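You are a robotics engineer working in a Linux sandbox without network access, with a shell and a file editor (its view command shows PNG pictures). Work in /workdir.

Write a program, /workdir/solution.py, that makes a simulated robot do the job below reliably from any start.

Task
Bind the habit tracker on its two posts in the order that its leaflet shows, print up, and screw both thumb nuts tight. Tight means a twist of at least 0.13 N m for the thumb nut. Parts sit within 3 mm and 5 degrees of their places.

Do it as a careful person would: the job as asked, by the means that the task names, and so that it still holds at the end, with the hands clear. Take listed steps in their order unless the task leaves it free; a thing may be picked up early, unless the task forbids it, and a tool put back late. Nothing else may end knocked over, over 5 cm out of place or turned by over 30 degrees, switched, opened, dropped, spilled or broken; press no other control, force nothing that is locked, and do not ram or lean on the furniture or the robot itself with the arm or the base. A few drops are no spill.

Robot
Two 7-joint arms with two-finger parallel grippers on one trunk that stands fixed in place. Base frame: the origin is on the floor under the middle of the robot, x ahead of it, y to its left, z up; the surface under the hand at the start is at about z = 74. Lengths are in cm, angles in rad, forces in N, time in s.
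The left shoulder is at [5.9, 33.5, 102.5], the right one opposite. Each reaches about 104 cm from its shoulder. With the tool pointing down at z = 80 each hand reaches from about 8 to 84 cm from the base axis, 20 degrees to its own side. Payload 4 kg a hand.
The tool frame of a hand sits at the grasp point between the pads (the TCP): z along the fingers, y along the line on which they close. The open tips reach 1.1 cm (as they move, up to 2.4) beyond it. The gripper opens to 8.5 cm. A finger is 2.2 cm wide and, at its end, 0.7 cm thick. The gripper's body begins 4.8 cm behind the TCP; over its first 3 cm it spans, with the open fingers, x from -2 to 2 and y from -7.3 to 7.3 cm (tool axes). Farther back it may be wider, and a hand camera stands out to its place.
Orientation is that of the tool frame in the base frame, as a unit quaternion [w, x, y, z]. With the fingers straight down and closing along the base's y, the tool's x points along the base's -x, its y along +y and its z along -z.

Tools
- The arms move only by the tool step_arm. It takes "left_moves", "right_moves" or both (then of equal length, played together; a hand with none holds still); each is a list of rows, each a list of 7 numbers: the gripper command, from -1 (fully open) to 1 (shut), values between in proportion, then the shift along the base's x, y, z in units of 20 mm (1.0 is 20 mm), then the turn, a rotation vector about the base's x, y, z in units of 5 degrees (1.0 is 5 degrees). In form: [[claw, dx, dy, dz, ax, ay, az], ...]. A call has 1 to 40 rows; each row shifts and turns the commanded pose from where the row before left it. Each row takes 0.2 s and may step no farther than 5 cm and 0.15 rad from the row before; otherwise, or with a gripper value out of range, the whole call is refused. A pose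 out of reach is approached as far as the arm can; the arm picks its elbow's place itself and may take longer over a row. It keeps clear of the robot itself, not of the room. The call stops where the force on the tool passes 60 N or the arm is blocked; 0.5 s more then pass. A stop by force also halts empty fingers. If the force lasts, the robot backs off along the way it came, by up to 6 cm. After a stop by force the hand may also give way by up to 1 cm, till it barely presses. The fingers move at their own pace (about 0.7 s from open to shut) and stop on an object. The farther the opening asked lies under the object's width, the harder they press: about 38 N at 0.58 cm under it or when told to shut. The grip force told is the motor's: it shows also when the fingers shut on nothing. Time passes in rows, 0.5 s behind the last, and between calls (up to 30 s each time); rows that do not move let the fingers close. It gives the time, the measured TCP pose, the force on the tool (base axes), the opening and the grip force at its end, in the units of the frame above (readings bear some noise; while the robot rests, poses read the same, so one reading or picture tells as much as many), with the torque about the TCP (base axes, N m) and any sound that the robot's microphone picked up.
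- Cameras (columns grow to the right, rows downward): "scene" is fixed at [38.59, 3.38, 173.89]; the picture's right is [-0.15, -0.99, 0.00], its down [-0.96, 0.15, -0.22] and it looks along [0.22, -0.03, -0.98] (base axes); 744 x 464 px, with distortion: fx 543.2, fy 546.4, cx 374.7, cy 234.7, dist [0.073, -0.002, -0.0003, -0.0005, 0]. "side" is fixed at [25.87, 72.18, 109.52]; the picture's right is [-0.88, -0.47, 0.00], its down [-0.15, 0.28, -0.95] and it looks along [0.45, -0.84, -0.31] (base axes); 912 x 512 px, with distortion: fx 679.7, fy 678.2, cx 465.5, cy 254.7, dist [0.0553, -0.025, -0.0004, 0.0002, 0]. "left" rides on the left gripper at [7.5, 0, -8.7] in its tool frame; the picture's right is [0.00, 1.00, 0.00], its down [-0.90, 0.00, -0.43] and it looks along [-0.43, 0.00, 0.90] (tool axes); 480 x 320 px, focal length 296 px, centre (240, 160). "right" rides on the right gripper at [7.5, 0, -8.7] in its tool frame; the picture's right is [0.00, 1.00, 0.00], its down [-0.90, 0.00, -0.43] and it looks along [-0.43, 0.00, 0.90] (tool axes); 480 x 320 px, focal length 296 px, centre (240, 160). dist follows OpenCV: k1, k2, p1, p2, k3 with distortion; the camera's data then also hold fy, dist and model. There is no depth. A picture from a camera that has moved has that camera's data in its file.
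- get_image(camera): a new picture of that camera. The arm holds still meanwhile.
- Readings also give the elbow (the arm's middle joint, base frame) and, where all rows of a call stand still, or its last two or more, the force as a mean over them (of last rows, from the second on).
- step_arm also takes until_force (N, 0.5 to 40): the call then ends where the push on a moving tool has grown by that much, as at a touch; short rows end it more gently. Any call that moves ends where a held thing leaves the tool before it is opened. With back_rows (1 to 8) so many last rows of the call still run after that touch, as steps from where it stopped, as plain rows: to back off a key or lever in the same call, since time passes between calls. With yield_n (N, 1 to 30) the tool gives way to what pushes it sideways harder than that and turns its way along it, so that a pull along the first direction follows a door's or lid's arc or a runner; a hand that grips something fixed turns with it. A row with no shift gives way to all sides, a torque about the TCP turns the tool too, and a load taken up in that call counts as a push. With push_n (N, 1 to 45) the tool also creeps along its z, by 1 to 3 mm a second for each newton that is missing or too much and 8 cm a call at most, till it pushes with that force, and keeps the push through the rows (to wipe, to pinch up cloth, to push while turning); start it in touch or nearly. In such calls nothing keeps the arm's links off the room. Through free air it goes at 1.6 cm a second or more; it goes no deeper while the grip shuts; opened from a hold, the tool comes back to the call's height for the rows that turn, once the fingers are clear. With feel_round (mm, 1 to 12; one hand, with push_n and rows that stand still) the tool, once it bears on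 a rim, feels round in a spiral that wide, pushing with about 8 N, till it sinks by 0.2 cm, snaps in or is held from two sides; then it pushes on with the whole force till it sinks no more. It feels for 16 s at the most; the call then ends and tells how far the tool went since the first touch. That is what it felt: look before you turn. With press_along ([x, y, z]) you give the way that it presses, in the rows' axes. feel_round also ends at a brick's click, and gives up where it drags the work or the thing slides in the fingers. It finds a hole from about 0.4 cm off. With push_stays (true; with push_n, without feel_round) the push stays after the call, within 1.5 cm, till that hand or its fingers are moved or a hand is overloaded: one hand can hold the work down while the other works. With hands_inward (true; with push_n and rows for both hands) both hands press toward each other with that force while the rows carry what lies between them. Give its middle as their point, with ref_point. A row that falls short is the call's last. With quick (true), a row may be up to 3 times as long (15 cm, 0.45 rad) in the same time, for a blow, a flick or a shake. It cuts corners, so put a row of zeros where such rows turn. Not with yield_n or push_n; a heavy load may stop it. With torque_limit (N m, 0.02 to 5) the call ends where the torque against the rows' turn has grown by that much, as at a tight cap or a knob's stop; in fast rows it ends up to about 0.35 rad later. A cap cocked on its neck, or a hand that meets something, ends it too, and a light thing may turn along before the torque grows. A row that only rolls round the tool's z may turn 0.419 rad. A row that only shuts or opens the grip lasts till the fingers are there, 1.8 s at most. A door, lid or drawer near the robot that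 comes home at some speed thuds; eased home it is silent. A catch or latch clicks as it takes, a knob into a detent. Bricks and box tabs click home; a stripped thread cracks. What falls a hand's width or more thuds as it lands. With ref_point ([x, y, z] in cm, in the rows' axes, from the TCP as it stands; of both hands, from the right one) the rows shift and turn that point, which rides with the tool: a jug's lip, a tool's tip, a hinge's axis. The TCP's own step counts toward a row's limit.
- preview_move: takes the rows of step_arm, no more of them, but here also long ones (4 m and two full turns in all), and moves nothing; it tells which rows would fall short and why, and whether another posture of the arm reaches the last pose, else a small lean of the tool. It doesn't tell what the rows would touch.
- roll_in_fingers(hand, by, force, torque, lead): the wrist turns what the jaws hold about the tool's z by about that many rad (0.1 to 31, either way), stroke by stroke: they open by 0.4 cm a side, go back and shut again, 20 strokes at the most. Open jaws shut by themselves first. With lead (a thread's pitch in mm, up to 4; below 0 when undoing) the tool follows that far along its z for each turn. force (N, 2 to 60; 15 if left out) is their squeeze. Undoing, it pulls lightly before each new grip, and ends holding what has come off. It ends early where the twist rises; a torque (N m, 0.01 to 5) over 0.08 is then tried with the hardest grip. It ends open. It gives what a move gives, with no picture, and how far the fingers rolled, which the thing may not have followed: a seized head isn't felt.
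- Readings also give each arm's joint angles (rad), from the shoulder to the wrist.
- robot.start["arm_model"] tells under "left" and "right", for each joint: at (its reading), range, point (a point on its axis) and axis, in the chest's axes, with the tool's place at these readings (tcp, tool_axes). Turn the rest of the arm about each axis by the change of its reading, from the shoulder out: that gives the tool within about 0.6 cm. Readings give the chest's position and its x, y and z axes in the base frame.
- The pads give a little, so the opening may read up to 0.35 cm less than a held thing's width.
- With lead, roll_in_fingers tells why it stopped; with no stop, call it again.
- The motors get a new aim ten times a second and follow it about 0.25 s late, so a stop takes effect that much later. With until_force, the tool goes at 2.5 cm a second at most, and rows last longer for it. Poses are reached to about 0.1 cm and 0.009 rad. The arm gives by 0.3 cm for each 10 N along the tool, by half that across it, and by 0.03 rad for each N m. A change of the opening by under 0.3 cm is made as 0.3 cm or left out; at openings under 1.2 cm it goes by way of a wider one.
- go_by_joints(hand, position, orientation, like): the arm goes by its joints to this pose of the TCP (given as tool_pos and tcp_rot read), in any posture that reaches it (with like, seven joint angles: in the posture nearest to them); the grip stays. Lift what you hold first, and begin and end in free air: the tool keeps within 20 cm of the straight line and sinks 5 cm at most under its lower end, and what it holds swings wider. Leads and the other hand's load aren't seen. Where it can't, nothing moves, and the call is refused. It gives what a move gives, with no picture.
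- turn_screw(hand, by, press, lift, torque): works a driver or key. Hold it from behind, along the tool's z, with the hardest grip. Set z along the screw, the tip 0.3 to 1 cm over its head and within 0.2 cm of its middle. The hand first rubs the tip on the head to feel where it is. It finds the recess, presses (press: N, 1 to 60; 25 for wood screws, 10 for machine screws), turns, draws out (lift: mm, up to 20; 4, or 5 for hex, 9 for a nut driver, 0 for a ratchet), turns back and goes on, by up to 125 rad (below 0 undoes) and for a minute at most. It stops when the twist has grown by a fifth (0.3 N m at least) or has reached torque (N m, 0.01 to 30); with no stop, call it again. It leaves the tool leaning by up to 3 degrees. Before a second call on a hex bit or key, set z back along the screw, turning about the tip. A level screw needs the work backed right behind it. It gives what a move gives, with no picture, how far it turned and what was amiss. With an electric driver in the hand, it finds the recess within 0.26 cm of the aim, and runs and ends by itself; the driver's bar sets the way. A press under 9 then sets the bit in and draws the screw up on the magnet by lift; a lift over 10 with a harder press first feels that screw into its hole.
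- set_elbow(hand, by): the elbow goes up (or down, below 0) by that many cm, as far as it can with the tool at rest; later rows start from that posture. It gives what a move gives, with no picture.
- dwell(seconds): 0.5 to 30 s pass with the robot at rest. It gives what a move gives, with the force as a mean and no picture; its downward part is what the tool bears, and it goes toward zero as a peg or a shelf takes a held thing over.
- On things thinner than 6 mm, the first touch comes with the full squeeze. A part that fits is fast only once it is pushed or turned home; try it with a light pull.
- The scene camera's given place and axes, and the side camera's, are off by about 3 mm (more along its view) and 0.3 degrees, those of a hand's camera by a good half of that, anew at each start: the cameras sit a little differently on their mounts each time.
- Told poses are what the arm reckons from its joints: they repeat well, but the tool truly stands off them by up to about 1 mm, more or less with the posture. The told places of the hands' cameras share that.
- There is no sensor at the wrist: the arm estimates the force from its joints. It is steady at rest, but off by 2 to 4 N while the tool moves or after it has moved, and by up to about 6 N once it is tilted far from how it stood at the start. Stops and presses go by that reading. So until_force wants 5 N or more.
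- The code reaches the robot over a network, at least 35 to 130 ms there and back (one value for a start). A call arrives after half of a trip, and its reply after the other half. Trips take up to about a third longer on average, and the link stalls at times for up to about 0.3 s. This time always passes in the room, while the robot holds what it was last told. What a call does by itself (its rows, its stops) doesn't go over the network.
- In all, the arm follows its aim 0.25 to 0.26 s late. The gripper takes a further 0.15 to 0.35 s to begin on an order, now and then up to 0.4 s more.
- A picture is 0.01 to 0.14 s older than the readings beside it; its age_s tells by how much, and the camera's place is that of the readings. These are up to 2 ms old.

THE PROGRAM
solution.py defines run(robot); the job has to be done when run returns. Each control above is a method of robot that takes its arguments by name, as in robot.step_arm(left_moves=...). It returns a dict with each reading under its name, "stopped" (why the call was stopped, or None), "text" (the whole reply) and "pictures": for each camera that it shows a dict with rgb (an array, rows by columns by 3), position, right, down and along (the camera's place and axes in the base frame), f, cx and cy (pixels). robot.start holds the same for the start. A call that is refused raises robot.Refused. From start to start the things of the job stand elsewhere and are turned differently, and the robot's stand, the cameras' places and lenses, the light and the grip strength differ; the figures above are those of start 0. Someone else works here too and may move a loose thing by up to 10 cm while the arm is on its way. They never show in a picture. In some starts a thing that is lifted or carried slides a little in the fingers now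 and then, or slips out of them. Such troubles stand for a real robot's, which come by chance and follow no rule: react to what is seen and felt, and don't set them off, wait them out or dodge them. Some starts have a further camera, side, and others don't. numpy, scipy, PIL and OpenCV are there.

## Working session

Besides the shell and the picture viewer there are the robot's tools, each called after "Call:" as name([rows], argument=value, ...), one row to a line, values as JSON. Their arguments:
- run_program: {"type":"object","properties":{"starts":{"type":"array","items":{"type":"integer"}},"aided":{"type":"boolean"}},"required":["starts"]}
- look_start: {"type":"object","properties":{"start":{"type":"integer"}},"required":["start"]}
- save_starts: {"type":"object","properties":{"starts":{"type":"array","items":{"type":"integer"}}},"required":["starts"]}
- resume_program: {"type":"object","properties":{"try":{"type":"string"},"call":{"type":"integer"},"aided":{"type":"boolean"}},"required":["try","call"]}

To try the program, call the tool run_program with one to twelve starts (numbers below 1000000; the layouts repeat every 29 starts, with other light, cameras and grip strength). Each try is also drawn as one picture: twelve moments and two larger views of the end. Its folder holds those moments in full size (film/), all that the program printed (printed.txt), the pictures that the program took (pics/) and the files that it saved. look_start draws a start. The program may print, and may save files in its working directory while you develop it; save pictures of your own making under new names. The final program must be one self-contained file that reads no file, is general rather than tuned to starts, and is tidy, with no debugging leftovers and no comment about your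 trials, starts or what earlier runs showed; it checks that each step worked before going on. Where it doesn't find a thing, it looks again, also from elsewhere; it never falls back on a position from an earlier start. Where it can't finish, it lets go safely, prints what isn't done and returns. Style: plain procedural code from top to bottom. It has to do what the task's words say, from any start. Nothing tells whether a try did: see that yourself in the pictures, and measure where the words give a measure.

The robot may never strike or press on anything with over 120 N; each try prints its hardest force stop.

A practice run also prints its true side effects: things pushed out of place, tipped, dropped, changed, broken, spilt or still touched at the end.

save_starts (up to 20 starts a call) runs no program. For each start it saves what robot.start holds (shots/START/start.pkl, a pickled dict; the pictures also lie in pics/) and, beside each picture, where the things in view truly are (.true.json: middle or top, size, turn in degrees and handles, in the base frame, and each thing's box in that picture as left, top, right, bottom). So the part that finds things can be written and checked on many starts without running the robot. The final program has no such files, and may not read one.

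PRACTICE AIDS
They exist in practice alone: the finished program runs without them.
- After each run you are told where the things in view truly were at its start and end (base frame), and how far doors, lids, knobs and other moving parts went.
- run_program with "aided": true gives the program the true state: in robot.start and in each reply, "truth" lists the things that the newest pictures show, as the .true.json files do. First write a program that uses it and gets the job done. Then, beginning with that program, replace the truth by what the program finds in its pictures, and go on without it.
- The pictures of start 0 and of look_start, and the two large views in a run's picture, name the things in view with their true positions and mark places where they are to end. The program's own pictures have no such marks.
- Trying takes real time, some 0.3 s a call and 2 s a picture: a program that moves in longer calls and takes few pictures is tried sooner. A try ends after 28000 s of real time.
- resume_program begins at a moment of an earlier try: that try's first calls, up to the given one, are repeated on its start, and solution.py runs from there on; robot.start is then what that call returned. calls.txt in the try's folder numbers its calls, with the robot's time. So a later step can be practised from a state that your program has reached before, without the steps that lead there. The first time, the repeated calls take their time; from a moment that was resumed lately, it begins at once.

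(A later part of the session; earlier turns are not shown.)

```bash
cd /workdir/dev; cat p1.py
```

```text
"""Bind the habit tracker on its two posts in the leaflet's order and tighten both thumb nuts.

Lengths are in cm and poses are 4 x 4 matrices in the base frame. A sheet's frame lies in the
middle of its upper face, with x toward its holes; a nut's frame lies in its middle, with z along
its thread.
"""
from types import SimpleNamespace

import cv2
import numpy as np
from scipy.optimize import least_squares, linear_sum_assignment
from scipy.spatial.transform import Rotation

LENGTH, HOLE_SPAN, HOLE_RADIUS, BAND = 14.8, 10.0, 0.4, 2.0
POST_HEIGHT, POST_RADIUS, POST_TIP_RADIUS = 4.8, 0.29, 0.205
NUT_RADIUS, NUT_HEIGHT, NUT_BORE = 0.9, 1.2, 0.32
TIP_OVER_SPINE, THREAD_START = 1.1, 0.42
BOARD_HEIGHT, RAIL_HEIGHT = 0.8, 0.8
LEAFLET_WIDTH, LEAFLET_HEIGHT, LEAFLET_LEAN, LEAFLET_LIFT = 42.0, 29.7, 60.0, 0.55
PAD_WIDTH, FULL_GAP = 2.2, 8.5
CAMERA_PLACE, CAMERA_PITCH = (7.5, 0.0, -8.75), 25.6

SIDE = {"left": 1, "right": -1}
TABLE_GUESS = 74.0
WRIST_LENGTH, EASY_REACH, FULL_REACH = 30.95, 70.0, 72.6
USUAL_POSTURE = (0.45, 0.15, 0.15, 1.55, 0.0, 1.45, 2.7)
GRIP_DEPTH, NUT_GAP = 0.62, 2.8
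THREAD_PITCH_MM, TORQUE, LEAST_TORQUE = 1.0, 0.2, 0.16
LYING, HELD = (0.6, 0.6, 0.8, 6, 4, 4), (0.15, 0.7, 0.3, 6, 3, 1)

BACK, FRONT, SPINE, NUT = "back cover", "front cover", "spine bar", "thumb nut"
SIDE_STEP = (3.0, -3.0)
SEASONS = ("blue", "green", "yellow", "orange")
SHEETS = {
    BACK: SimpleNamespace(colour="navy", width=5.8, thickness=0.3, holes=2.0),
    FRONT: SimpleNamespace(colour="navy", width=5.8, thickness=0.3, holes=2.0),
    SPINE: SimpleNamespace(colour="brass", width=1.6, thickness=0.3, holes=0.0),
    **{f"{c} page block": SimpleNamespace(colour=c, width=5.8, thickness=0.6, holes=2.0) for c in SEASONS},
    **{f"{c} tab card": SimpleNamespace(colour=c, width=5.8, thickness=0.2, holes=2.0) for c in SEASONS},
}


# ---------------------------------------------------------------- geometry

def shift(x=0.0, y=0.0, z=0.0):
    pose = np.eye(4)
    pose[:3, 3] = x, y, z
    return pose


def turn(x=0.0, y=0.0, z=0.0):
    """The pose of a rotation vector, given in degrees."""
    pose = np.eye(4)
    pose[:3, :3] = Rotation.from_rotvec([x, y, z], degrees=True).as_matrix()
    return pose


def nudges(steps):
    """Poses from rows of a shift and a rotation vector in degrees."""
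    steps = np.atleast_2d(steps)
    poses = np.tile(np.eye(4), (len(steps), 1, 1))
    poses[:, :3, :3] = Rotation.from_rotvec(steps[:, 3:], degrees=True).as_matrix()
    poses[:, :3, 3] = steps[:, :3]
    return poses


def place(pose, points):
    """Points of a frame in the base frame; with many poses, one set of points for each."""
    return np.atleast_2d(points) @ np.swapaxes(pose[..., :3, :3], -1, -2) + pose[..., None, :3, 3]


def between(first, second):
    """The second pose as seen from the first."""
    return np.linalg.inv(first) @ second


def heading(pose):
    return np.degrees(np.arctan2(pose[1, 0], pose[0, 0]))


def tilt(pose):
    return np.degrees(np.arccos(np.clip(pose[..., 2, 2], -1, 1)))


def levelled(pose):
    return shift(*pose[:3, 3]) @ turn(z=heading(pose))


def facing_like(pose, other):
    """The pose, or the same turned end for end, whichever is nearer to the other's heading."""
    return pose if pose[:3, 0] @ other[:3, 0] > 0 else pose @ turn(z=180)


def lattice(xs, ys, zs=0.0):
    return np.stack(np.meshgrid(xs, ys, zs, indexing="ij"), -1).reshape(-1, 3).astype(float)


def line(start, end, count):
    """Edge points along a line, each row a point and its tangent."""
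    start, end = np.array(start, float), np.array(end, float)
    points = start + np.outer((np.arange(count) + 0.5) / count, end - start)
    return np.c_[points, np.tile((end - start) / np.linalg.norm(end - start), (count, 1))]


def circle(middle, radius, count):
    """Edge points round a level circle, each row a point and its tangent."""
    angles = np.arange(count) * 2 * np.pi / count
    cos, sin = np.cos(angles), np.sin(angles)
    return np.c_[np.c_[cos, sin, 0 * cos] * radius + middle, -sin, cos, 0 * cos]


def tip_reach(gap):
    """How far the fingertips stand out beyond the tool point at this opening."""
    return np.interp(gap, [0, 1.8, 2.6, 4, 5.84, 6.64, 7.5, 8.5], [2.42, 2.45, 2.42, 2.28, 1.98, 1.78, 1.52, 1.1])


# ---------------------------------------------------------------- pictures

def ramp(values, zero, one):
    return np.clip((values - zero) / (one - zero), 0, 1)


def white_balance(rgb):
    """The gains that make the picture's greys grey; they are its bluest large group of light, pale pixels."""
    pixels = rgb[::3, ::3].reshape(-1, 3) + 1.0
    light = pixels.mean(1)
    pixels = pixels[(light > 0.6 * np.percentile(light, 75)) & (pixels.max(1) < 250)]
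    pixels /= pixels.mean(1, keepdims=True)
    pixels = pixels[(np.ptp(pixels, axis=1) < 0.45) & (abs(pixels[:, 1] - 1.02) < 0.08)]
    if len(pixels) < 200:
        return np.ones(3)
    warmth = pixels[:, 0] - pixels[:, 2]
    middle = np.percentile(warmth, 25, method="nearest")
    for _ in range(4):
        near = abs(warmth - middle) < 0.06
        middle = np.median(warmth[near])
    return 1 / np.median(pixels[near], axis=0)


def colour_maps(rgb, gain):
    """How much each pixel looks like each material. A channel at its limit bends the hue, which is allowed for."""
    smooth = cv2.GaussianBlur(rgb, (0, 0), 0.7)
    burnt = ramp(smooth, 238, 253)
    balanced = smooth * gain
    balanced += burnt * (balanced.max(2, keepdims=True) - balanced)
    hue, saturation, value = cv2.split(cv2.cvtColor(balanced.astype(np.float32), cv2.COLOR_RGB2HSV))
    greys = value[(saturation < 0.12) & (value > 70)]
    value = value / (np.median(greys) if len(greys) > 500 else 150)

    def hues(low, high, soft):
        return ramp(hue - low, -soft, 0) * ramp(hue - high, soft, 0)

    lit = ramp(value, 0.25, 0.4)
    red, green, blue = cv2.split(burnt)
    paper = cv2.morphologyEx(smooth, cv2.MORPH_CLOSE, np.ones((25, 25))) + 1
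    maps = {
        "blue": hues(206 - 18 * blue, 221, 6) * ramp(saturation + 0.06 * blue, 0.14, 0.27) * ramp(value, 0.4, 0.6),
        "navy": hues(226, 250, 6) * ramp(saturation, 0.1, 0.2) * ramp(value, 1.1, 0.9) * ramp(value, 0.15, 0.3),
        "green": hues(95, 145, 20) * ramp(saturation + 0.07 * green, 0.1, 0.2) * lit,
        "yellow": hues(46, 68, 5) * ramp(saturation, 0.17, 0.32) * lit,
        "orange": hues(18, 32 + 9 * red, 5) * ramp(saturation + 0.04 * red, 0.36, 0.48) * lit,
        "brass": (hues(36, 68, 4) * ramp(saturation + 0.15 * red * ramp(hue, 46, 54), 0.34, 0.46)
                  * ramp(value, 0.15, 0.3)),
        "white": ramp(saturation, 0.22, 0.14) * ramp(value, 0.8, 1.4),
        "vivid": saturation * ramp(value, 0.15, 0.35),
        "golden": (balanced[..., :2].min(2) - balanced[..., 2]) / (balanced.max(2) + 20),
        "ink": ramp((1 - smooth / paper).max(2), 0.15, 0.4),
    }
    return {colour: image.astype(np.float32) for colour, image in maps.items()}


def make_view(picture, gain=None):
    rgb = picture["rgb"].astype(np.float32)
    gain = white_balance(rgb) if gain is None else gain
    return SimpleNamespace(
        rgb=rgb, gain=gain, maps=colour_maps(rgb, gain), hidden=np.zeros(rgb.shape[:2], np.uint8),
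        position=np.array(picture["position"], float),
        axes=np.array([picture["right"], picture["down"], picture["along"]], float),
        focal=np.array([picture["f"], picture.get("fy", picture["f"])]),
        centre=np.array([picture["cx"], picture["cy"]]) - 0.5, distortion=picture.get("dist"))


def tool_of(view):
    """The pose of the tool that carries this hand camera, which is steadier than the tool's own reading."""
    camera = shift(*view.position)
    camera[:3, :3] = view.axes.T
    return camera @ np.linalg.inv(shift(*CAMERA_PLACE) @ turn(y=-CAMERA_PITCH) @ turn(z=90))


def project(view, points):
    local = (points - view.position) @ view.axes.T
    flat = np.clip(local[..., :2] / np.maximum(local[..., 2:], 0.1), -3, 3)
    if view.distortion is not None:
        k1, k2, p1, p2, k3 = view.distortion
        square = np.minimum((flat ** 2).sum(-1, keepdims=True), 1.5)
        skew = np.array([p2, p1])
        radial = 1 + square * (k1 + square * (k2 + square * k3))
        flat = flat * (radial + 2 * (flat @ skew)[..., None]) + square * skew
    return flat * view.focal + view.centre


def sample(image, pixels, outside=0.0):
    """Values of an image at a table of pixel places."""
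    return cv2.remap(image, pixels.astype(np.float32), None, cv2.INTER_LINEAR, borderValue=(outside,) * 3)


def visible(view, pixels):
    return sample(view.hidden, pixels, 1) == 0


def hide(view, points):
    """Leave whatever lies within the outline of these points out of all measuring."""
    outline = cv2.convexHull(np.round(project(view, points)).astype(np.int32))
    cv2.fillConvexPoly(view.hidden, outline, 1)


def hide_fingers(view, tool, gap):
    tip = tip_reach(gap)
    for side in (-1, 1):
        pad = lattice([-1.15, 1.15], side * (gap / 2 + np.array([-0.05, 0.85])), [tip + 0.08, tip - 3.8])
        back = lattice([-1.0, 1.0], side * (gap / 2 + 2.0), [tip - 1.5, tip - 3.8])
        links = lattice([-1.7, 1.7], side * np.array([gap / 2 - 0.1, gap / 2 + 4.2]), [tip - 3.3, tip - 7])
        hide(view, place(tool, np.r_[pad, back]))
        hide(view, place(tool, links))


# ---------------------------------------------------------------- fitting models to pictures

def colour_score(view, terms, poses):
    """For each pose, the weighted sum of the colours found at the model's points."""
    total = np.zeros(len(poses))
    for colour, weight, points in terms:
        known = np.where(view.hidden, np.float32(0.3), view.maps[colour])
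        for first in range(0, len(poses), 8000):
            pixels = project(view, place(poses[first:first + 8000], points))
            total[first:first + 8000] += weight * sample(known, pixels, 0.3).mean(1)
    return total


def colour_search(view, terms, poses, spread, rounds=10):
    """Breed the best of these poses with ever smaller nudges; gives the winner and its score."""
    random = np.random.default_rng(0)
    lean = tilt(poses[0])
    for shrink in np.geomspace(1, 0.15, rounds):
        scores = colour_score(view, terms, poses) - 0.002 * abs(tilt(poses) - lean)
        order = np.argsort(-scores)[:25]
        best, score = poses[order], scores[order[0]]
        steps = random.normal(size=(20 * len(best), 6)) * spread * shrink
        young = np.tile(best, (20, 1, 1)) @ nudges(steps * [1, 1, 0, 1, 1, 1])
        sight = view.position - young[:, :3, 3]
        young[:, :3, 3] += sight / np.linalg.norm(sight, axis=1, keepdims=True) * steps[:, 2:3]
        poses = np.r_[best, young]
    return best[0], score


def find_edges(view, edges, pose, reach, patch):
    """The strongest step across each edge point: its place, its normal, whether it is in sight, its weight.

    With a patch, only steps out of that patch count, which has to lie to the left of the tangents.
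    """
    at = project(view, place(pose, edges[:, :3]))
    along = project(view, place(pose, edges[:, :3] + 0.01 * edges[:, 3:])) - at
    along /= np.linalg.norm(along, axis=1, keepdims=True) + 1e-9
    normal = along[:, ::-1] * [-1, 1]
    steps = np.arange(-reach - 1, reach + 1.1, 0.5)
    across = at[:, None] + steps[:, None] * normal[:, None]
    if patch is None:
        profile = sum(sample(view.rgb, across + aside * along[:, None]) for aside in (-1, 0, 1)) / 3
        strength = np.linalg.norm(profile[:, 2:] - profile[:, :-2], axis=2) / 20
    else:
        profile = sample(patch, across)
        strength = np.maximum(profile[:, :-2] - profile[:, 2:], 0) / 0.15
    clear = visible(view, across - 2 * normal[:, None]) & visible(view, across + 2 * normal[:, None])
    inner = strength[:, 1:-1]
    peaks = inner * (inner >= strength[:, :-2]) * (inner >= strength[:, 2:]) * clear[:, 2:-2]
    best = np.argmax(peaks * np.exp(-0.7 * (steps[2:-2] / reach) ** 2), axis=1)
    rows = np.arange(len(at))
    before, peak, after = (strength[rows, best + i] for i in range(3))
    offset = steps[best + 2] + 0.25 * np.clip((after - before) / np.maximum(2 * peak - before - after, 1e-6), -1, 1)
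    return at + offset[:, None] * normal, normal, clear[:, len(steps) // 2], np.minimum(peaks[rows, best], 1)


def fit_edges(view, edges, pose, freedom, reaches=(5, 3, 2), patch=None):
    """Move a model, by about its freedom, till its edges lie on those of the picture.

    Gives the pose and the share of the visible edge points that were met.
    """
    step, freedom = np.zeros(6), np.array(freedom, float)
    for reach in reaches:
        found, normal, seen, weight = find_edges(view, edges, pose @ nudges(step * freedom)[0], reach, patch)

        def misses(trial):
            return ((project(view, place(pose @ nudges(trial * freedom)[0], edges[:, :3])) - found) * normal).sum(1)

        step = least_squares(lambda trial: np.r_[misses(trial) * weight, 0.15 * reach * trial], step,
                             loss="cauchy", f_scale=reach / 5, max_nfev=25).x
    met = seen & (weight > 0.3) & (abs(misses(step)) < 1)
    return pose @ nudges(step * freedom)[0], met.sum() / max(seen.sum(), len(edges) / 3)


def patch_of(view, colour):
    """A colour's map with fine print wiped out and its borders softened."""
    closed = cv2.morphologyEx(view.maps[colour], cv2.MORPH_CLOSE, np.ones((5, 5), np.uint8))
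    return cv2.GaussianBlur(closed, (0, 0), 1.5)


def spots(view, colour, middle, radius, pitch):
    """The points of a level grid round a middle at which the picture shows this colour."""
    steps = np.arange(-radius, radius + pitch / 2, pitch)
    points = (lattice(steps, steps) + middle).reshape(len(steps), len(steps), 3)
    pixels = project(view, points)
    return points[(sample(view.maps[colour], pixels) > 0.4) & visible(view, pixels)]


def turned_at(points, headings):
    """A level pose for each of these points with each of these headings."""
    steps = np.zeros((len(points), len(headings), 6))
    steps[..., :3] = points[:, None]
    steps[..., 5] = headings
    return nudges(steps.reshape(-1, 6))


def meeting_point(views, points):
    """Where the lines of sight from these views through these points meet, and by how much they miss it."""
    sights = [(point - view.position) / np.linalg.norm(point - view.position) for view, point in zip(views, points)]
    across = [np.eye(3) - np.outer(sight, sight) for sight in sights]
    middle = np.linalg.lstsq(sum(across), sum(flat @ point for flat, point in zip(across, points)), rcond=None)[0]
    return middle, max(np.linalg.norm(flat @ (middle - point)) for flat, point in zip(across, points))


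def camera_error(view, tool, gap):
    """How far the open pads seem to stand off their place, in tool axes, and how well they fit."""
    edges = []
    for inner, out in ((gap / 2, 1), (-gap / 2, -1)):
        edges += [line([0.55, inner, 1.1], [-0.55, inner, 1.1], 10), line([-1.1, inner, 0.5], [-1.1, inner, -2.3], 14),
< truncated lines 336-366 >
...    page = lattice([-2.2, -1.0, 0.2], along[::2] + 0.7)
        return terms + [("white", 0.3, page), (sheet.colour, -0.4, page), ("white", -0.1, lattice(high + 1.0, along))]
    if name == SPINE:
        return terms + [("brass", 0.3, lattice(0, along)), ("brass", -0.5, lattice([-1.9, 1.9], along))]
    if name == FRONT:
        return terms + [("white", 0.3, label), ("navy", -0.3, label)]
    label = np.r_[label, -label]
    return terms + [(sheet.colour, 0.3, label), ("white", -0.8 if name == BACK else 0.0, label)]


def hole_places(name):
    return lattice(SHEETS[name].holes, [-HOLE_SPAN / 2, HOLE_SPAN / 2])


def outline(low, high):
    """Edge points counter-clockwise round a strip of a sheet's length."""
    corners = [[high, -LENGTH / 2, 0], [high, LENGTH / 2, 0], [low, LENGTH / 2, 0], [low, -LENGTH / 2, 0]]
    return np.concatenate([line(corners[i], corners[(i + 1) % 4], 16 if i % 2 else 36) for i in range(4)])


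def sheet_edges(name):
    half = SHEETS[name].width / 2
    edges = [outline(-half, half)]
    if "block" in name:
        edges.append(line([half - BAND, -LENGTH / 2, 0], [half - BAND, LENGTH / 2, 0], 36))
    if name != BACK:
        edges += [circle(hole, HOLE_RADIUS, 20) for hole in hole_places(name)]
    return np.concatenate(edges)


def hole_contrast(view, name, pose):
    """How plainly the picture shows holes where this pose puts them."""
    holes = hole_places(name)
    inside = np.concatenate([circle(hole, 0.2, 8)[:, :3] for hole in holes])
    around = np.concatenate([circle(hole, 0.65, 8)[:, :3] for hole in holes])
    pixels = project(view, place(pose, np.r_[inside, around])).reshape(2, -1, 2)
    colours = sample(view.rgb, pixels)
    change = np.linalg.norm(colours[0] - colours[1], axis=1) / (np.linalg.norm(colours[1], axis=1) + 20)
    return (change * visible(view, pixels).all(0)).mean()


def spot_sheet(view, name, middle, radius):
    """The likeliest level pose of a sheet round this middle, and its score."""
    points = spots(view, SHEETS[name].colour, middle, radius, 0.8)
    if len(points) == 0:
        return None, 0.0
    seeds = turned_at(points, np.arange(0, 360, 15)) @ shift(-np.mean(coloured_strip(name)))
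    pose, _ = colour_search(view, sheet_terms(name, 0.7), seeds, [0.5, 0.5, 0, 0, 0, 5], 6)
    return colour_search(view, sheet_terms(name, 0.35), pose[None], [0.3, 0.3, 0, 0, 0, 2], 6)


def measure_sheet(view, name, guess, spread):
    """The pose of a sheet that lies within about this spread of the guess, and how well it fits (0 to 1)."""
    patch, edges = patch_of(view, SHEETS[name].colour), sheet_edges(name)
    random = np.random.default_rng(0)
    best, best_share = guess, 0.0
    for attempt in range(40):
        start = guess
        if attempt > 2:
            start = (best if attempt % 2 else guess) @ nudges(random.normal(size=6) * spread)[0]
        if attempt % 3:
            reaches = (14, 7) if attempt % 3 == 1 else (36, 20, 10, 5)
            start, _ = fit_edges(view, outline(*coloured_strip(name)), start, spread, reaches, patch)
        pose, share = fit_edges(view, edges, start, spread)
        if share > best_share and colour_score(view, sheet_terms(name, 0.5)[:1], pose[None])[0] > 0.3:
            best, best_share = pose, share
        if attempt >= 2 and best_share > 0.88:
            break
    return best, best_share


def locate_sheet(view, name, guess, heights):
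    """The pose of a sheet anywhere near a guess, at about one of these heights, and how well it fits (0 to 1)."""
    fits = [(0.0, 0.0, guess)]
    for height in heights:
        rough, score = spot_sheet(view, name, np.r_[guess[:2, 3], height], 12)
        if score < 0.3:
            continue
        rough = rough if "block" in name or name == FRONT else facing_like(rough, guess)
        for start in (rough, rough @ turn(z=180)) if "tab" in name else (rough,):
            pose, share = measure_sheet(view, name, start, LYING)
            holes = hole_contrast(view, name, pose)
            if abs(pose[2, 3] - height) < 4.5 and colour_score(view, sheet_terms(name, 0.4), pose[None])[0] > 0.45:
                fits.append((share + holes / 4, share, pose))
                if share > 0.88 and holes > 0.2:
                    break
        if max(fit[1] for fit in fits) > 0.88:
            break
    _, share, pose = max(fits, key=lambda fit: fit[0])
    return pose, share


# ---------------------------------------------------------------- posts and nuts

def post_tips(back):
    return place(back, hole_places(BACK) + [0, 0, POST_HEIGHT])


def post_map(view, tip, radius, pitch):
    """A level grid of places round a post's tip, seen from above, and how clearly a tip shows at each (0 to 1)."""
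    rim = circle([0, 0, -0.25], POST_RADIUS, 24)[:, :3]
    rings = np.r_[circle([0, 0, 0], POST_TIP_RADIUS, 24)[:, :3], rim[rim[:, :2] @ (view.position - tip)[:2] < 0]]
    outward = rings * [1, 1, 0] / np.linalg.norm(rings[:, :2], axis=1, keepdims=True)
    steps = np.arange(-radius, radius + pitch / 2, pitch)
    places = lattice(steps, steps) + tip
    inner, outer = (sample(view.rgb, project(view, places[:, None] + rings + out * outward)) for out in (-0.025, 0.025))
    return places, np.tanh(np.linalg.norm(inner - outer, axis=2) / 40).mean(1).reshape(len(steps), -1)


def measure_post(view, tip):
    """The tip of a post, at its known height, and how clearly it shows (0 to 1)."""
    places, clearness = post_map(view, tip, 0.25, 0.01)
    return places[np.argmax(clearness)], clearness.max()


def measure_posts(view, back):
    """The back cover's pose as its two posts show it, up to 2 cm from this one, and how clearly they show."""
    (places, first), (_, second) = (post_map(view, tip, 2.0, 0.03) for tip in post_tips(back))
    off = places[np.argmax(cv2.dilate(first, disc(9)) + cv2.dilate(second, disc(9)))] - post_tips(back)[0]
    tips, clearness = zip(*(measure_post(view, tip + off) for tip in post_tips(back)))
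    across = tips[1] - tips[0]
    pose = shift(*np.mean(tips, axis=0)) @ turn(z=np.degrees(np.arctan2(-across[0], across[1])))
    spaced = abs(np.linalg.norm(across) - HOLE_SPAN) < 0.2
    return pose @ shift(-SHEETS[BACK].holes, 0, -POST_HEIGHT), np.mean(clearness) * spaced


def disc(width):
    return cv2.getStructuringElement(cv2.MORPH_ELLIPSE, (width, width))


def compact(image, length):
    """What stands out of an image and is shorter than this in every direction."""
    ways = circle([0, 0, 0], 1, 24)[:12, :2]
    ends = [np.round(length / 2 * (1 + np.outer([-1, 1], way))).astype(int) for way in ways]
    bars = [cv2.line(np.zeros((length + 1, length + 1), np.uint8), *end.tolist(), 1) for end in ends]
    return image - np.max([cv2.morphologyEx(image, cv2.MORPH_OPEN, bar | np.flip(bar)) for bar in bars], axis=0)


def spot_nuts(view, middle, radius):
    """Places of small golden things and of small dark bores round a middle, at its height, the likeliest first."""
    steps = np.arange(-radius, radius, 0.2)
    points = (lattice(steps, steps) + middle).reshape(len(steps), len(steps), 3)
    pixels = project(view, points)
    clear = visible(view, pixels)
    golden = cv2.morphologyEx(sample(view.maps["golden"], pixels) * clear, cv2.MORPH_CLOSE, disc(5))
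    blobs = cv2.GaussianBlur(cv2.morphologyEx(compact(golden, 18), cv2.MORPH_OPEN, disc(5)), (0, 0), 2.5)
    darkness = -np.log(cv2.GaussianBlur(sample(view.rgb, pixels).mean(2), (0, 0), 0.7) + 20)
    bores = cv2.GaussianBlur(cv2.dilate(ramp(compact(darkness, 6), 0.15, 0.6), disc(7)), (0, 0), 1.5)
    score = (blobs + bores * np.minimum(0.06 + blobs, 0.15)) * clear
    peaks = (score > 0.09) & (score == cv2.dilate(score, disc(13)))
    return points[peaks][np.argsort(-score[peaks])]


def measure_upright_nut(view, middle, radius):
    """The pose of an upright nut round this middle, at its height, and how clearly its face shows (0 to 1)."""
    top = [0, 0, NUT_HEIGHT / 2]
    radii = NUT_BORE - 0.08, NUT_BORE + 0.1, NUT_RADIUS - 0.14, NUT_RADIUS + 0.08
    rings = np.concatenate([circle(top, r, 24)[:, :3] for r in radii])
    for span, pitch in ((radius, 0.07), (0.1, 0.02)):
        steps = np.arange(-span, span + pitch / 2, pitch)
        places = lattice(steps, steps) + middle
        pixels = project(view, places[:, None] + rings)
        colours = sample(view.rgb, pixels).reshape(len(places), len(radii), -1, 3)
        light = np.linalg.norm(colours[:, 1:3], axis=3).mean((1, 2), keepdims=True) + 20
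        bore, blots, rim = np.tanh(4 * np.linalg.norm(np.diff(colours, axis=1), axis=3) / light).mean(2).T
        golden = ramp(sample(view.maps["golden"], pixels), 0.05, 0.15).reshape(colours.shape[:3]).mean(2)
        in_sight = visible(view, pixels).reshape(colours.shape[:3]).mean(2)
        clearness = (0.6 * bore + 0.4 * rim - 0.5 * blots) * golden[:, :3].max(1) * in_sight[:, :2].mean(1)
        middle = places[np.argmax(clearness)]
    edges = np.r_[circle(top, NUT_BORE, 32), circle(top, NUT_RADIUS - 0.02, 32)]
    return fit_edges(view, edges, shift(*middle), [0.05, 0.05, 0, 0, 0, 0], (2,))[0], clearness.max()


def lying_nut_edges(view, pose):
    """The rims, the bore and the flanks of a nut as far as this view can show them."""
    eye = between(pose, shift(*view.position))[:3, 3]
    aside = np.cross([0, 0, 1], eye)
    aside *= (NUT_RADIUS - 0.02) / np.linalg.norm(aside)
    edges = [line(side * aside - [0, 0, 0.5], side * aside + [0, 0, 0.5], 6) for side in (-1, 1)]
    for end in (-1, 1):
        rim = circle([0, 0, end * NUT_HEIGHT / 2], NUT_RADIUS - 0.02, 36)
        if end * eye[2] > 0.25 * np.linalg.norm(eye):
            edges += [rim, circle([0, 0, end * NUT_HEIGHT / 2], NUT_BORE, 20)]
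        else:
            edges.append(rim[rim[:, :2] @ eye[:2] > NUT_RADIUS ** 2])
    return np.concatenate(edges)


def measure_lying_nut(view, middle, radius):
    """The pose of a nut on its side round this middle, told by its knurl, and how well it fits (0 to 1)."""
    best, best_share = shift(*middle), 0.0
    flank = circle([0, 0, 0], NUT_RADIUS, 90)[:, :3]
    for spot in spot_nuts(view, middle, radius + 2)[:2]:
        starts = spot + np.r_[[[0, 0, 0]], circle([0, 0, 0], 0.35, 4)[:, :3]]
        for pose in turned_at(starts, np.arange(0, 180, 22.5)) @ turn(y=90):
            for reaches in ((6, 4), (3, 2)):
                pose, share = fit_edges(view, lying_nut_edges(view, pose), pose, [0.4, 0.4, 0.4, 15, 3, 0], reaches)
            if share > best_share and np.linalg.norm(pose[:3, 3] - middle) < radius + 1:
                facing = flank @ between(pose, shift(*view.position))[:3, 3]
                pixels = project(view, place(pose, flank[facing > 0.7 * facing.max()]))[None]
                light = sample(view.rgb, pixels)[0].mean(1)
                if np.median(sample(view.maps["golden"], pixels)) > 0.15 and light.std() > 0.07 * light.mean():
                    best, best_share = pose, share
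    return best, best_share


def measure_nut(view, middle, radius):
    """The pose of a loose nut round this middle, upright or on its side, or None."""
    pose, clearness = measure_upright_nut(view, middle, radius)
    if clearness > 0.55:
        return pose
    pose, share = measure_lying_nut(view, middle, radius)
    return pose if share > 0.8 else None


# ---------------------------------------------------------------- the leaflet
# Its frame lies in the middle of its lower edge, with x up the sheet and y to the reader's left.

def cell_point(step, down, left):
    """A point of a step's cell, counted from the middle of the cell's upper edge, along the drawings' slant."""
    row, column = divmod(step - 1, 5)
    points = lattice(26.9 - 8.75 * row - np.atleast_1d(down), left)
    return points + np.outer(points[:, 1], [0.28, 0, 0]) + [0, 16.1 - 8.05 * column, 0]


def spot_leaflet(view, middle, facing):
    """The pose of the leaflet, which stands on the table round this middle, and how well it fits."""
    drawn = np.concatenate([cell_point(step, [3.7, 6.6], [-2, 0, 2]) for step in range(2, 13)])
    large = np.r_[lattice([3.2, 5, 6.2], [-9.5, -18]), lattice([3.5, 5.5], [-5, -2, 1]),
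                  lattice(28.4, [0, 4, 8, 15, 18])]
    blank = np.concatenate([np.r_[cell_point(step, 2.2, [-2, -0.5]), cell_point(step, 8.6, [2, 3])]
                            for step in range(1, 11)])
    margin = np.r_[lattice(28.4, [-5, -9, -13, -17]), lattice(1.6, [-10, -13, -16, -19])]
    terms = [("ink", 0.6, drawn), ("ink", 0.4, large), ("ink", -0.7, blank), ("ink", -0.3, margin)]
    feet = lattice(np.arange(-24, 24, 1.2), np.arange(-36, 36, 1.5)) + middle + [0, 0, LEAFLET_LIFT]
    seeds = turned_at(feet, facing + np.arange(-35, 36, 7)) @ turn(y=-LEAFLET_LEAN)
    pose, score = colour_search(view, terms, seeds, [0.5, 0.8, 1.0, 3, 1.5, 1.5], 12)
    corners = lattice([0, LEAFLET_HEIGHT], [-LEAFLET_WIDTH / 2, LEAFLET_WIDTH / 2])[[0, 2, 3, 1]]
    edges = np.concatenate([line(corners[i - 1], corners[i], 30) for i in range(4)])
    paper = cv2.GaussianBlur(cv2.morphologyEx(view.rgb[..., 2], cv2.MORPH_CLOSE, np.ones((5, 5))), (0, 0), 1) / 80
    return fit_edges(view, edges, pose, [0.5, 0.5, 1, 2, 2, 1], (7, 4, 2), paper)[0], score


def read_leaflet(view, leaflet):
    """The sheets in the order of the leaflet's steps, or None where a drawing is unclear."""
    def colours(step, down, left):
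        pixels = project(view, place(leaflet, cell_point(step, down, left))).reshape(np.size(down), -1, 2)
        return np.median(sample(view.rgb, pixels), axis=1), visible(view, pixels).all()

    names = [name for name in SHEETS if name != BACK]
    hue_of = {"blue": 217, "green": 110, "yellow": 47, "orange": 23, "brass": 38}
    costs = np.zeros((len(names), len(names)))
    for row, step in enumerate(range(2, 2 + len(names))):
        paper = colours(step, [1.7, 2.1, 2.5], np.linspace(-1.5, 1, 5))[0].max(0)
        downs = np.arange(2.6, 4.5, 0.1)
        across, clear = colours(step, downs, np.linspace(-2.4, 1.4, 15))
        if not clear:
            return None
        ink = 1 - (across / paper).min(1)
        top = downs[np.argmax(ink > 0.55 * ink.max())]
        rim = colours(step, top + 0.3, np.linspace(-2.4, 1.4, 15))[0][0] / paper
        body = colours(step, top + 1.25, np.linspace(-1.6, 2.4, 15))[0][0] / paper
        hue, _, value = cv2.cvtColor(rim[None, None].astype(np.float32), cv2.COLOR_RGB2HSV)[0, 0]
        dark, filled = ramp(value, 0.55, 0.4), ramp(np.ptp(body) / (np.ptp(rim) + 0.02), 0.4, 0.8)
        for column, name in enumerate(names):
            if name == FRONT:
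                costs[row, column] = 2 * (1 - dark)
            else:
                off_hue = abs(hue - hue_of[SHEETS[name].colour])
                costs[row, column] = 2 * dark + min(off_hue / 25, 3) + 2 * abs(filled - ("tab" in name))
    rows, columns = linear_sum_assignment(costs)
    return [names[column] for column in columns] if costs[rows, columns].max() < 1.3 else None
```

```bash
cd /workdir/dev; sed -n 332,368p p1.py; cat p2.py
```

```text
    """How far the open pads seem to stand off their place, in tool axes, and how well they fit."""
    edges = []
    for inner, out in ((gap / 2, 1), (-gap / 2, -1)):
        edges += [line([0.55, inner, 1.1], [-0.55, inner, 1.1], 10), line([-1.1, inner, 0.5], [-1.1, inner, -2.3], 14),
                  line([1.02, inner + 0.1 * out, 0.9], [1.02, inner + 0.5 * out, 0.9], 6),
                  line([1.1, inner + 0.65 * out, 0.5], [1.1, inner + 0.65 * out, -0.2], 5)]
    fits = [fit_edges(view, np.concatenate(edges), tool @ shift(*start), [0.5, 0.5, 0.5, 0, 0, 0], (8, 5, 3, 2))
            for start in lattice([-0.25, 0, 0.25], [-0.2, 0, 0.2])]
    pose, share = max(fits, key=lambda fit: fit[1])
    return between(tool, pose)[:3, 3], share


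# ---------------------------------------------------------------- the sheets

def coloured_strip(name):
    """From where to where, across it, a sheet has its colour."""
    half = SHEETS[name].width / 2
    return (half - BAND if "block" in name else -half), half


def sheet_terms(name, margin):
    """Where a sheet shows its colour and where, a margin outside it, that colour ends."""
    sheet = SHEETS[name]
    low, high = coloured_strip(name)
    margin = min(margin, (high - low) / 3)
    along, across = np.linspace(-6.9, 6.9, 10), np.linspace(low + 0.4, high - 0.4, 5)

    def rim(out):
        ends = [-LENGTH / 2 - out, LENGTH / 2 + out]
        return np.r_[lattice([low - out, high + out], along), lattice(across, ends)]

    terms = [(sheet.colour, 0.7, rim(-margin)), (sheet.colour, -0.7, rim(margin))]
    label = lattice([-1.6, -1.1, -0.6], np.linspace(-2.6, 2.6, 4))
    if "block" in name:
        page = lattice([-2.2, -1.0, 0.2], along[::2] + 0.7)
        return terms + [("white", 0.3, page), (sheet.colour, -0.4, page), ("white", -0.1, lattice(high + 1.0, along))]
    if name == SPINE:


# ---------------------------------------------------------------- moving the arms

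def pointing(towards, lean=0.0):
    """The tool's fingers down, turned about the vertical, then leaning about the line on which they close."""
    return turn(z=towards) @ turn(y=180 + lean)


def reported_pose(rig, hand):
    w, x, y, z = rig.now[hand + "_tcp_rot"]
    pose = shift(*(np.array(rig.now[hand + "_tool_pos"]) - rig.reading_error[hand]))
    pose[:3, :3] = Rotation.from_quat([x, y, z, w]).as_matrix()
    return pose


def roll_and_lean(pose, near):
    """A tool pose's turn about the vertical, within half a turn of `near`, and its lean as a rotation vector."""
    upright = pose @ turn(y=180)
    _, _, z, w = Rotation.from_matrix(upright[:3, :3]).as_quat()
    roll = near + (np.degrees(2 * np.arctan2(z, w)) - near + 180) % 360 - 180
    return np.r_[roll, Rotation.from_matrix((turn(z=-roll) @ upright)[:3, :3]).as_rotvec(degrees=True)]


def strain(rig, hand, *poses):
    """How near these poses come to the arm's limits: 0 when they are easy, infinite when out of reach.

    The wrist is kept from swinging outside the shoulder's line, where walls and furniture may stand.
    """
    total = 0.0
    for pose in poses:
        wrist = place(pose, [0, 0, -WRIST_LENGTH])[0] - rig.shoulder[hand]
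        span, outward = np.linalg.norm(wrist), SIDE[hand] * wrist[1]
        roll = SIDE[hand] * roll_and_lean(pose, 163 * SIDE[hand])[0]
        if not (30 < span < FULL_REACH and -1 < roll < 305 and outward < 10):
            return np.inf
        total += max(span - EASY_REACH, 0) ** 2 + max(outward + 4, 0) ** 2 / 8
    return total


def route(hand, start, end, pace):
    """Poses along the straight way from start to end, `pace` cm apart, which turn the wrist within its range."""
    first, last = (roll_and_lean(pose, 163 * SIDE[hand]) for pose in (start, end))
    change, way = last - first, (end - start)[:3, 3]
    count = int(np.ceil(max(np.linalg.norm(way) / pace, (abs(change[0]) + np.linalg.norm(change[1:])) / 8, 1)))
    return [shift(*start[:3, 3] + share * way) @ turn(z=first[0] + share * change[0])
            @ turn(*first[1:] + share * change[1:]) @ turn(y=180) for share in np.linspace(0, 1, count + 1)]


def move(rig, hand, pose, pace=3.0, **options):
    """Go straight to a pose, by `pace` cm a row. Gives whether the tool got there."""
    poses = route(hand, rig.goal[hand], pose, pace)
    rows = [[rig.claw[hand], *((after - before)[:3, 3] / 2).tolist(),
             *(Rotation.from_matrix(after[:3, :3] @ before[:3, :3].T).as_rotvec(degrees=True) / 5).tolist()]
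            for before, after in zip(poses, poses[1:])]
    for index in range(0, len(rows), 40):
        rig.now = rig.robot.step_arm(**{hand + "_moves": rows[index:index + 40]}, **options)
        if rig.now["stopped"]:
            break
    reached = reported_pose(rig, hand)
    arrived = not rig.now["stopped"] and np.linalg.norm((reached - pose)[:3, 3]) < 0.6
    rig.goal[hand] = pose if arrived else reached
    return arrived


def feel_to(rig, hand, pose, pace=0.15):
    """Go slowly to a pose and stop at a touch. Gives whether the way was free."""
    return move(rig, hand, pose, pace, until_force=7)


def rise(rig, hand, by, pace=1.5):
    return move(rig, hand, shift(z=by) @ rig.goal[hand], pace)


def claw_for(gap):
    return float(np.clip(1 - 2 * gap / FULL_GAP, -1, 1))


def grip(rig, hand, gap):
    rig.claw[hand] = claw_for(gap)
    rig.now = rig.robot.step_arm(**{hand + "_moves": [[rig.claw[hand], 0, 0, 0, 0, 0, 0]]})
    return rig.now[hand + "_finger_gap"]


def holds(rig, hand, width):
    return abs(rig.now[hand + "_finger_gap"] - width + 0.1) < 0.4 and rig.now[hand + "_grasp_force"] > 5


def change_posture(rig, hand, pose, like):
    """Go by the joints to a pose, in the posture nearest to these joint angles. Gives whether the arm went."""
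    x, y, z, w = Rotation.from_matrix(pose[:3, :3]).as_quat().tolist()
    position = (pose[:3, 3] + rig.reading_error[hand]).tolist()
    try:
        rig.now = rig.robot.go_by_joints(hand=hand, position=position, orientation=[w, x, y, z], like=list(like))
    except rig.robot.Refused:
        return False
    rig.goal[hand] = reported_pose(rig, hand)
    return True


def tuck_elbow(rig, hand):
    """Swing an elbow that stands outward in, away from whatever is beside the robot, with the tool at rest."""
    for _ in range(4):
        joints = np.array(rig.now[hand + "_joint angles"])
        like = joints + 0.3 * np.array([np.cos(joints[1]), 0, 1, 0, -np.sin(joints[1]), 0, 0])
        tucked = joints[2] > 0 and SIDE[hand] * (rig.now[hand + "_elbow"][1] - rig.shoulder[hand][1]) < -3
        if tucked or not change_posture(rig, hand, reported_pose(rig, hand), like.tolist()):
            return


def unwind_shoulder(rig, hand):
    """Bring an arm whose first joint stands turned to the back, near its limit, into the usual posture."""
    for share in (1.0, 0.5, 1.0, 0.25, 0.5, 1.0):
        joints = np.array(rig.now[hand + "_joint angles"])
        if abs(joints[0]) < 1.2:
            return
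        like = joints + share * (np.array(USUAL_POSTURE) - joints)
        change_posture(rig, hand, shift(40, 21 * SIDE[hand], TABLE_GUESS + 34) @ pointing(0), like.tolist())


def stations(rig, hand, start, end):
    """The poses by which to get from start to end: straight where that is free, else nearer to the trunk."""
    gap = rig.now[hand + "_finger_gap"]
    for back in (0, 8, 16, 24):
        stops = [start, shift(-back) @ start, shift(-back) @ end, end] if back else [start, end]
        way = [pose for leg in zip(stops, stops[1:]) for pose in route(hand, *leg, 3.0)[1:-1]]
        if np.isfinite(strain(rig, hand, *way)) and all(room(rig, pose, gap) > 0 for pose in way):
            return stops[1:]
    return [end]


def travel(rig, hand, pose):
    """Go to a pose by way of a height at which the fingers and their load clear the posts."""
    ceiling = rig.board + POST_HEIGHT + 4.0
    if rig.goal[hand][2, 3] < ceiling - 0.3 and not rise(rig, hand, ceiling - rig.goal[hand][2, 3]):
        return False
    if rig.load is None:
        tuck_elbow(rig, hand)
    over = shift(z=max(ceiling - pose[2, 3], 0)) @ pose
    if not all(move(rig, hand, station) for station in stations(rig, hand, rig.goal[hand], over)):
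        return False
    return pose[2, 3] >= ceiling or move(rig, hand, pose, 0.5, until_force=10)


def park(rig, hand):
    """Draw a hand back, out of the other's way and of the scene camera's sight."""
    rest = shift(34, 27 * SIDE[hand] + 6, TABLE_GUESS + 21) @ pointing(90 * SIDE[hand])
    if np.linalg.norm((rig.goal[hand] - rest)[:3, 3]) > 2 and not (travel(rig, hand, rest) or travel(rig, hand, rest)):
        raise RuntimeError(f"the {hand} arm can't draw back")


def take_turn(rig, hand):
    for other in SIDE:
        if other != hand:
            park(rig, other)


def clearance(rig, points):
    """The least distance of these points from the stack, its posts and the leaflet; below 0 inside them."""
    boxes = []
    if BACK in rig.seen:
        stack = rig.seen[BACK]
        boxes.append((stack, [-3.0, -8.4, -2], [3.0, 7.5, rig.stacked]))
        boxes += [(shift(*top), [-0.9, -0.9, -POST_HEIGHT], [0.9, 0.9, 0.8]) for top in post_tips(stack)]
    if rig.leaflet is not None:
        boxes.append((rig.leaflet, [-1, -LEAFLET_WIDTH / 2, -20], [LEAFLET_HEIGHT, LEAFLET_WIDTH / 2, 0.3]))
    least = np.inf
    for frame, low, high in boxes:
        local = place(np.linalg.inv(frame), points)
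        beyond = np.maximum(np.array(low) - local, local - high)
        least = min(least, (np.linalg.norm(np.maximum(beyond, 0), axis=1) + np.minimum(beyond.max(1), 0)).min())
    return least


def fingertips(gap):
    """The corners of the fingers' ends, in the tool's frame."""
    return lattice([-PAD_WIDTH / 2, PAD_WIDTH / 2], np.outer([-1, 1], [gap / 2, gap / 2 + 0.7]).ravel(), tip_reach(gap))


def room(rig, pose, gap):
    """The least distance of the hand from the stack, the leaflet and the board."""
    tip = tip_reach(gap)
    pads = place(pose, np.r_[fingertips(gap), fingertips(gap) - [0, 0, 1]])
    body = place(pose, np.r_[
        lattice([-1.0, 1.0], [-gap / 2 - 1.7, -gap / 2, gap / 2, gap / 2 + 1.7], [tip - 1.8, tip - 2.8]),
        lattice([-1.8, 0, 1.8], np.linspace(-1, 1, 7) * (gap / 2 + 3.0), tip - 3.8),
        lattice([-2, 0, 2], np.linspace(-7.3, 7.3, 9), [-4.8, -7.8]),
        lattice([-4.5, 0, 4.5], [-4.5, 0, 4.5], [-9, -13, -18, -24, -31]),
        lattice([5.5, 7.5, 9.5], [-2.3, 0, 2.3], [-7, -11])])
    return min(body[:, 2].min() - rig.board - 0.3, clearance(rig, np.r_[body, pads]))


def clutter(view, around, pose, gap):
    """How much of the ground under the fingers differs from the bare ground at the points around (0 to 1)."""
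    aside = gap / 2 + np.array([0, 0.3, 0.6, 0.9])
    feet = place(pose, lattice(np.linspace(-1.3, 1.3, 9), np.r_[-aside, aside], tip_reach(gap)))
    around, feet = project(view, around)[None], project(view, feet)[None]
    bare = visible(view, around)
    if not bare.any():
        return 0.1
    vivid, white = (sample(view.maps[colour], feet) - np.percentile(sample(view.maps[colour], around)[bare], share)
                    for colour, share in (("vivid", 30), ("white", 60)))
    return np.where(visible(view, feet), np.maximum(ramp(abs(vivid), 0.1, 0.2), ramp(white, 0.25, 0.45)), 0.1).mean()


# ---------------------------------------------------------------- looking

def look(rig, camera):
    """A new view, with the fingers and the leaflet's pictures left out."""
    view = make_view(rig.robot.get_image(camera=camera)["pictures"][camera], rig.gain.get(camera))
    if camera in SIDE:
        view.tool = rig.goal[camera] = tool_of(view)
        rig.reading_error[camera] = np.array(rig.now[camera + "_tool_pos"]) - view.tool[:3, 3]
        view.position = view.position - view.tool[:3, :3] @ rig.camera_error.get(camera, np.zeros(3))
        hide_fingers(view, view.tool, rig.now[camera + "_finger_gap"])
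    if rig.leaflet is not None:
        shares = np.linspace(0, 1, 12)
        sheet = place(rig.leaflet, lattice(shares * LEAFLET_HEIGHT, (shares - 0.5) * LEAFLET_WIDTH))
        sheet = sheet[(sheet - view.position) @ view.axes[2] > 3]
        if len(sheet):
            hide(view, sheet)
    return view


def hover(rig, target, distance, hands=tuple(SIDE), towards=90.0, aside=0.0, leans=(0, 15, 30, 45)):
    """Bring a hand camera over a target. Gives the hand, or None.

    With `aside`, the hand stands that far toward its -y, and has room for a look from as far toward its +y.
    """
    offset = np.array(CAMERA_PLACE) + [-0.27 * distance, 0, 0.96 * distance]
    options = []
    for hand in hands:
        for roll in np.arange(0, 360, 22.5):
            for lean in leans:
                middle = shift(*target) @ pointing(SIDE[hand] * (towards + roll), lean) @ shift(*-offset)
                poses = [middle @ shift(y=y) for y in sorted({-aside, aside})]
                cost = strain(rig, hand, *poses) + lean / 5 + min(roll, 360 - roll) / 8 - 0.2 * SIDE[hand] * target[1]
                options.append((cost, hand, poses))
    for cost, hand, poses in sorted(options, key=lambda option: option[0]):
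        if np.isfinite(cost) and min(room(rig, pose, FULL_GAP) for pose in poses) > 1.5:
            take_turn(rig, hand)
            if rig.claw[hand] > -1:
                rise(rig, hand, 2.0)
                grip(rig, hand, FULL_GAP)
            return hand if travel(rig, hand, poses[0]) else None
    return None


def overviews(rig):
    """Views of the whole table, one after the other: from the fixed cameras, then from the hands."""
    for hand in SIDE:
        park(rig, hand)
    for camera in ("scene", "side"):
        if camera in rig.robot.start["pictures"]:
            yield look(rig, camera)
    middle = rig.seen[BACK][:3, 3] if BACK in rig.seen else np.array([60.0, 0.0, rig.board])
    for y in (0, -22, 22, -40, 40):
        for x in (-12, 8):
            hand = hover(rig, middle + [x, y, 0], 34)
            if hand:
                yield look(rig, hand)
```

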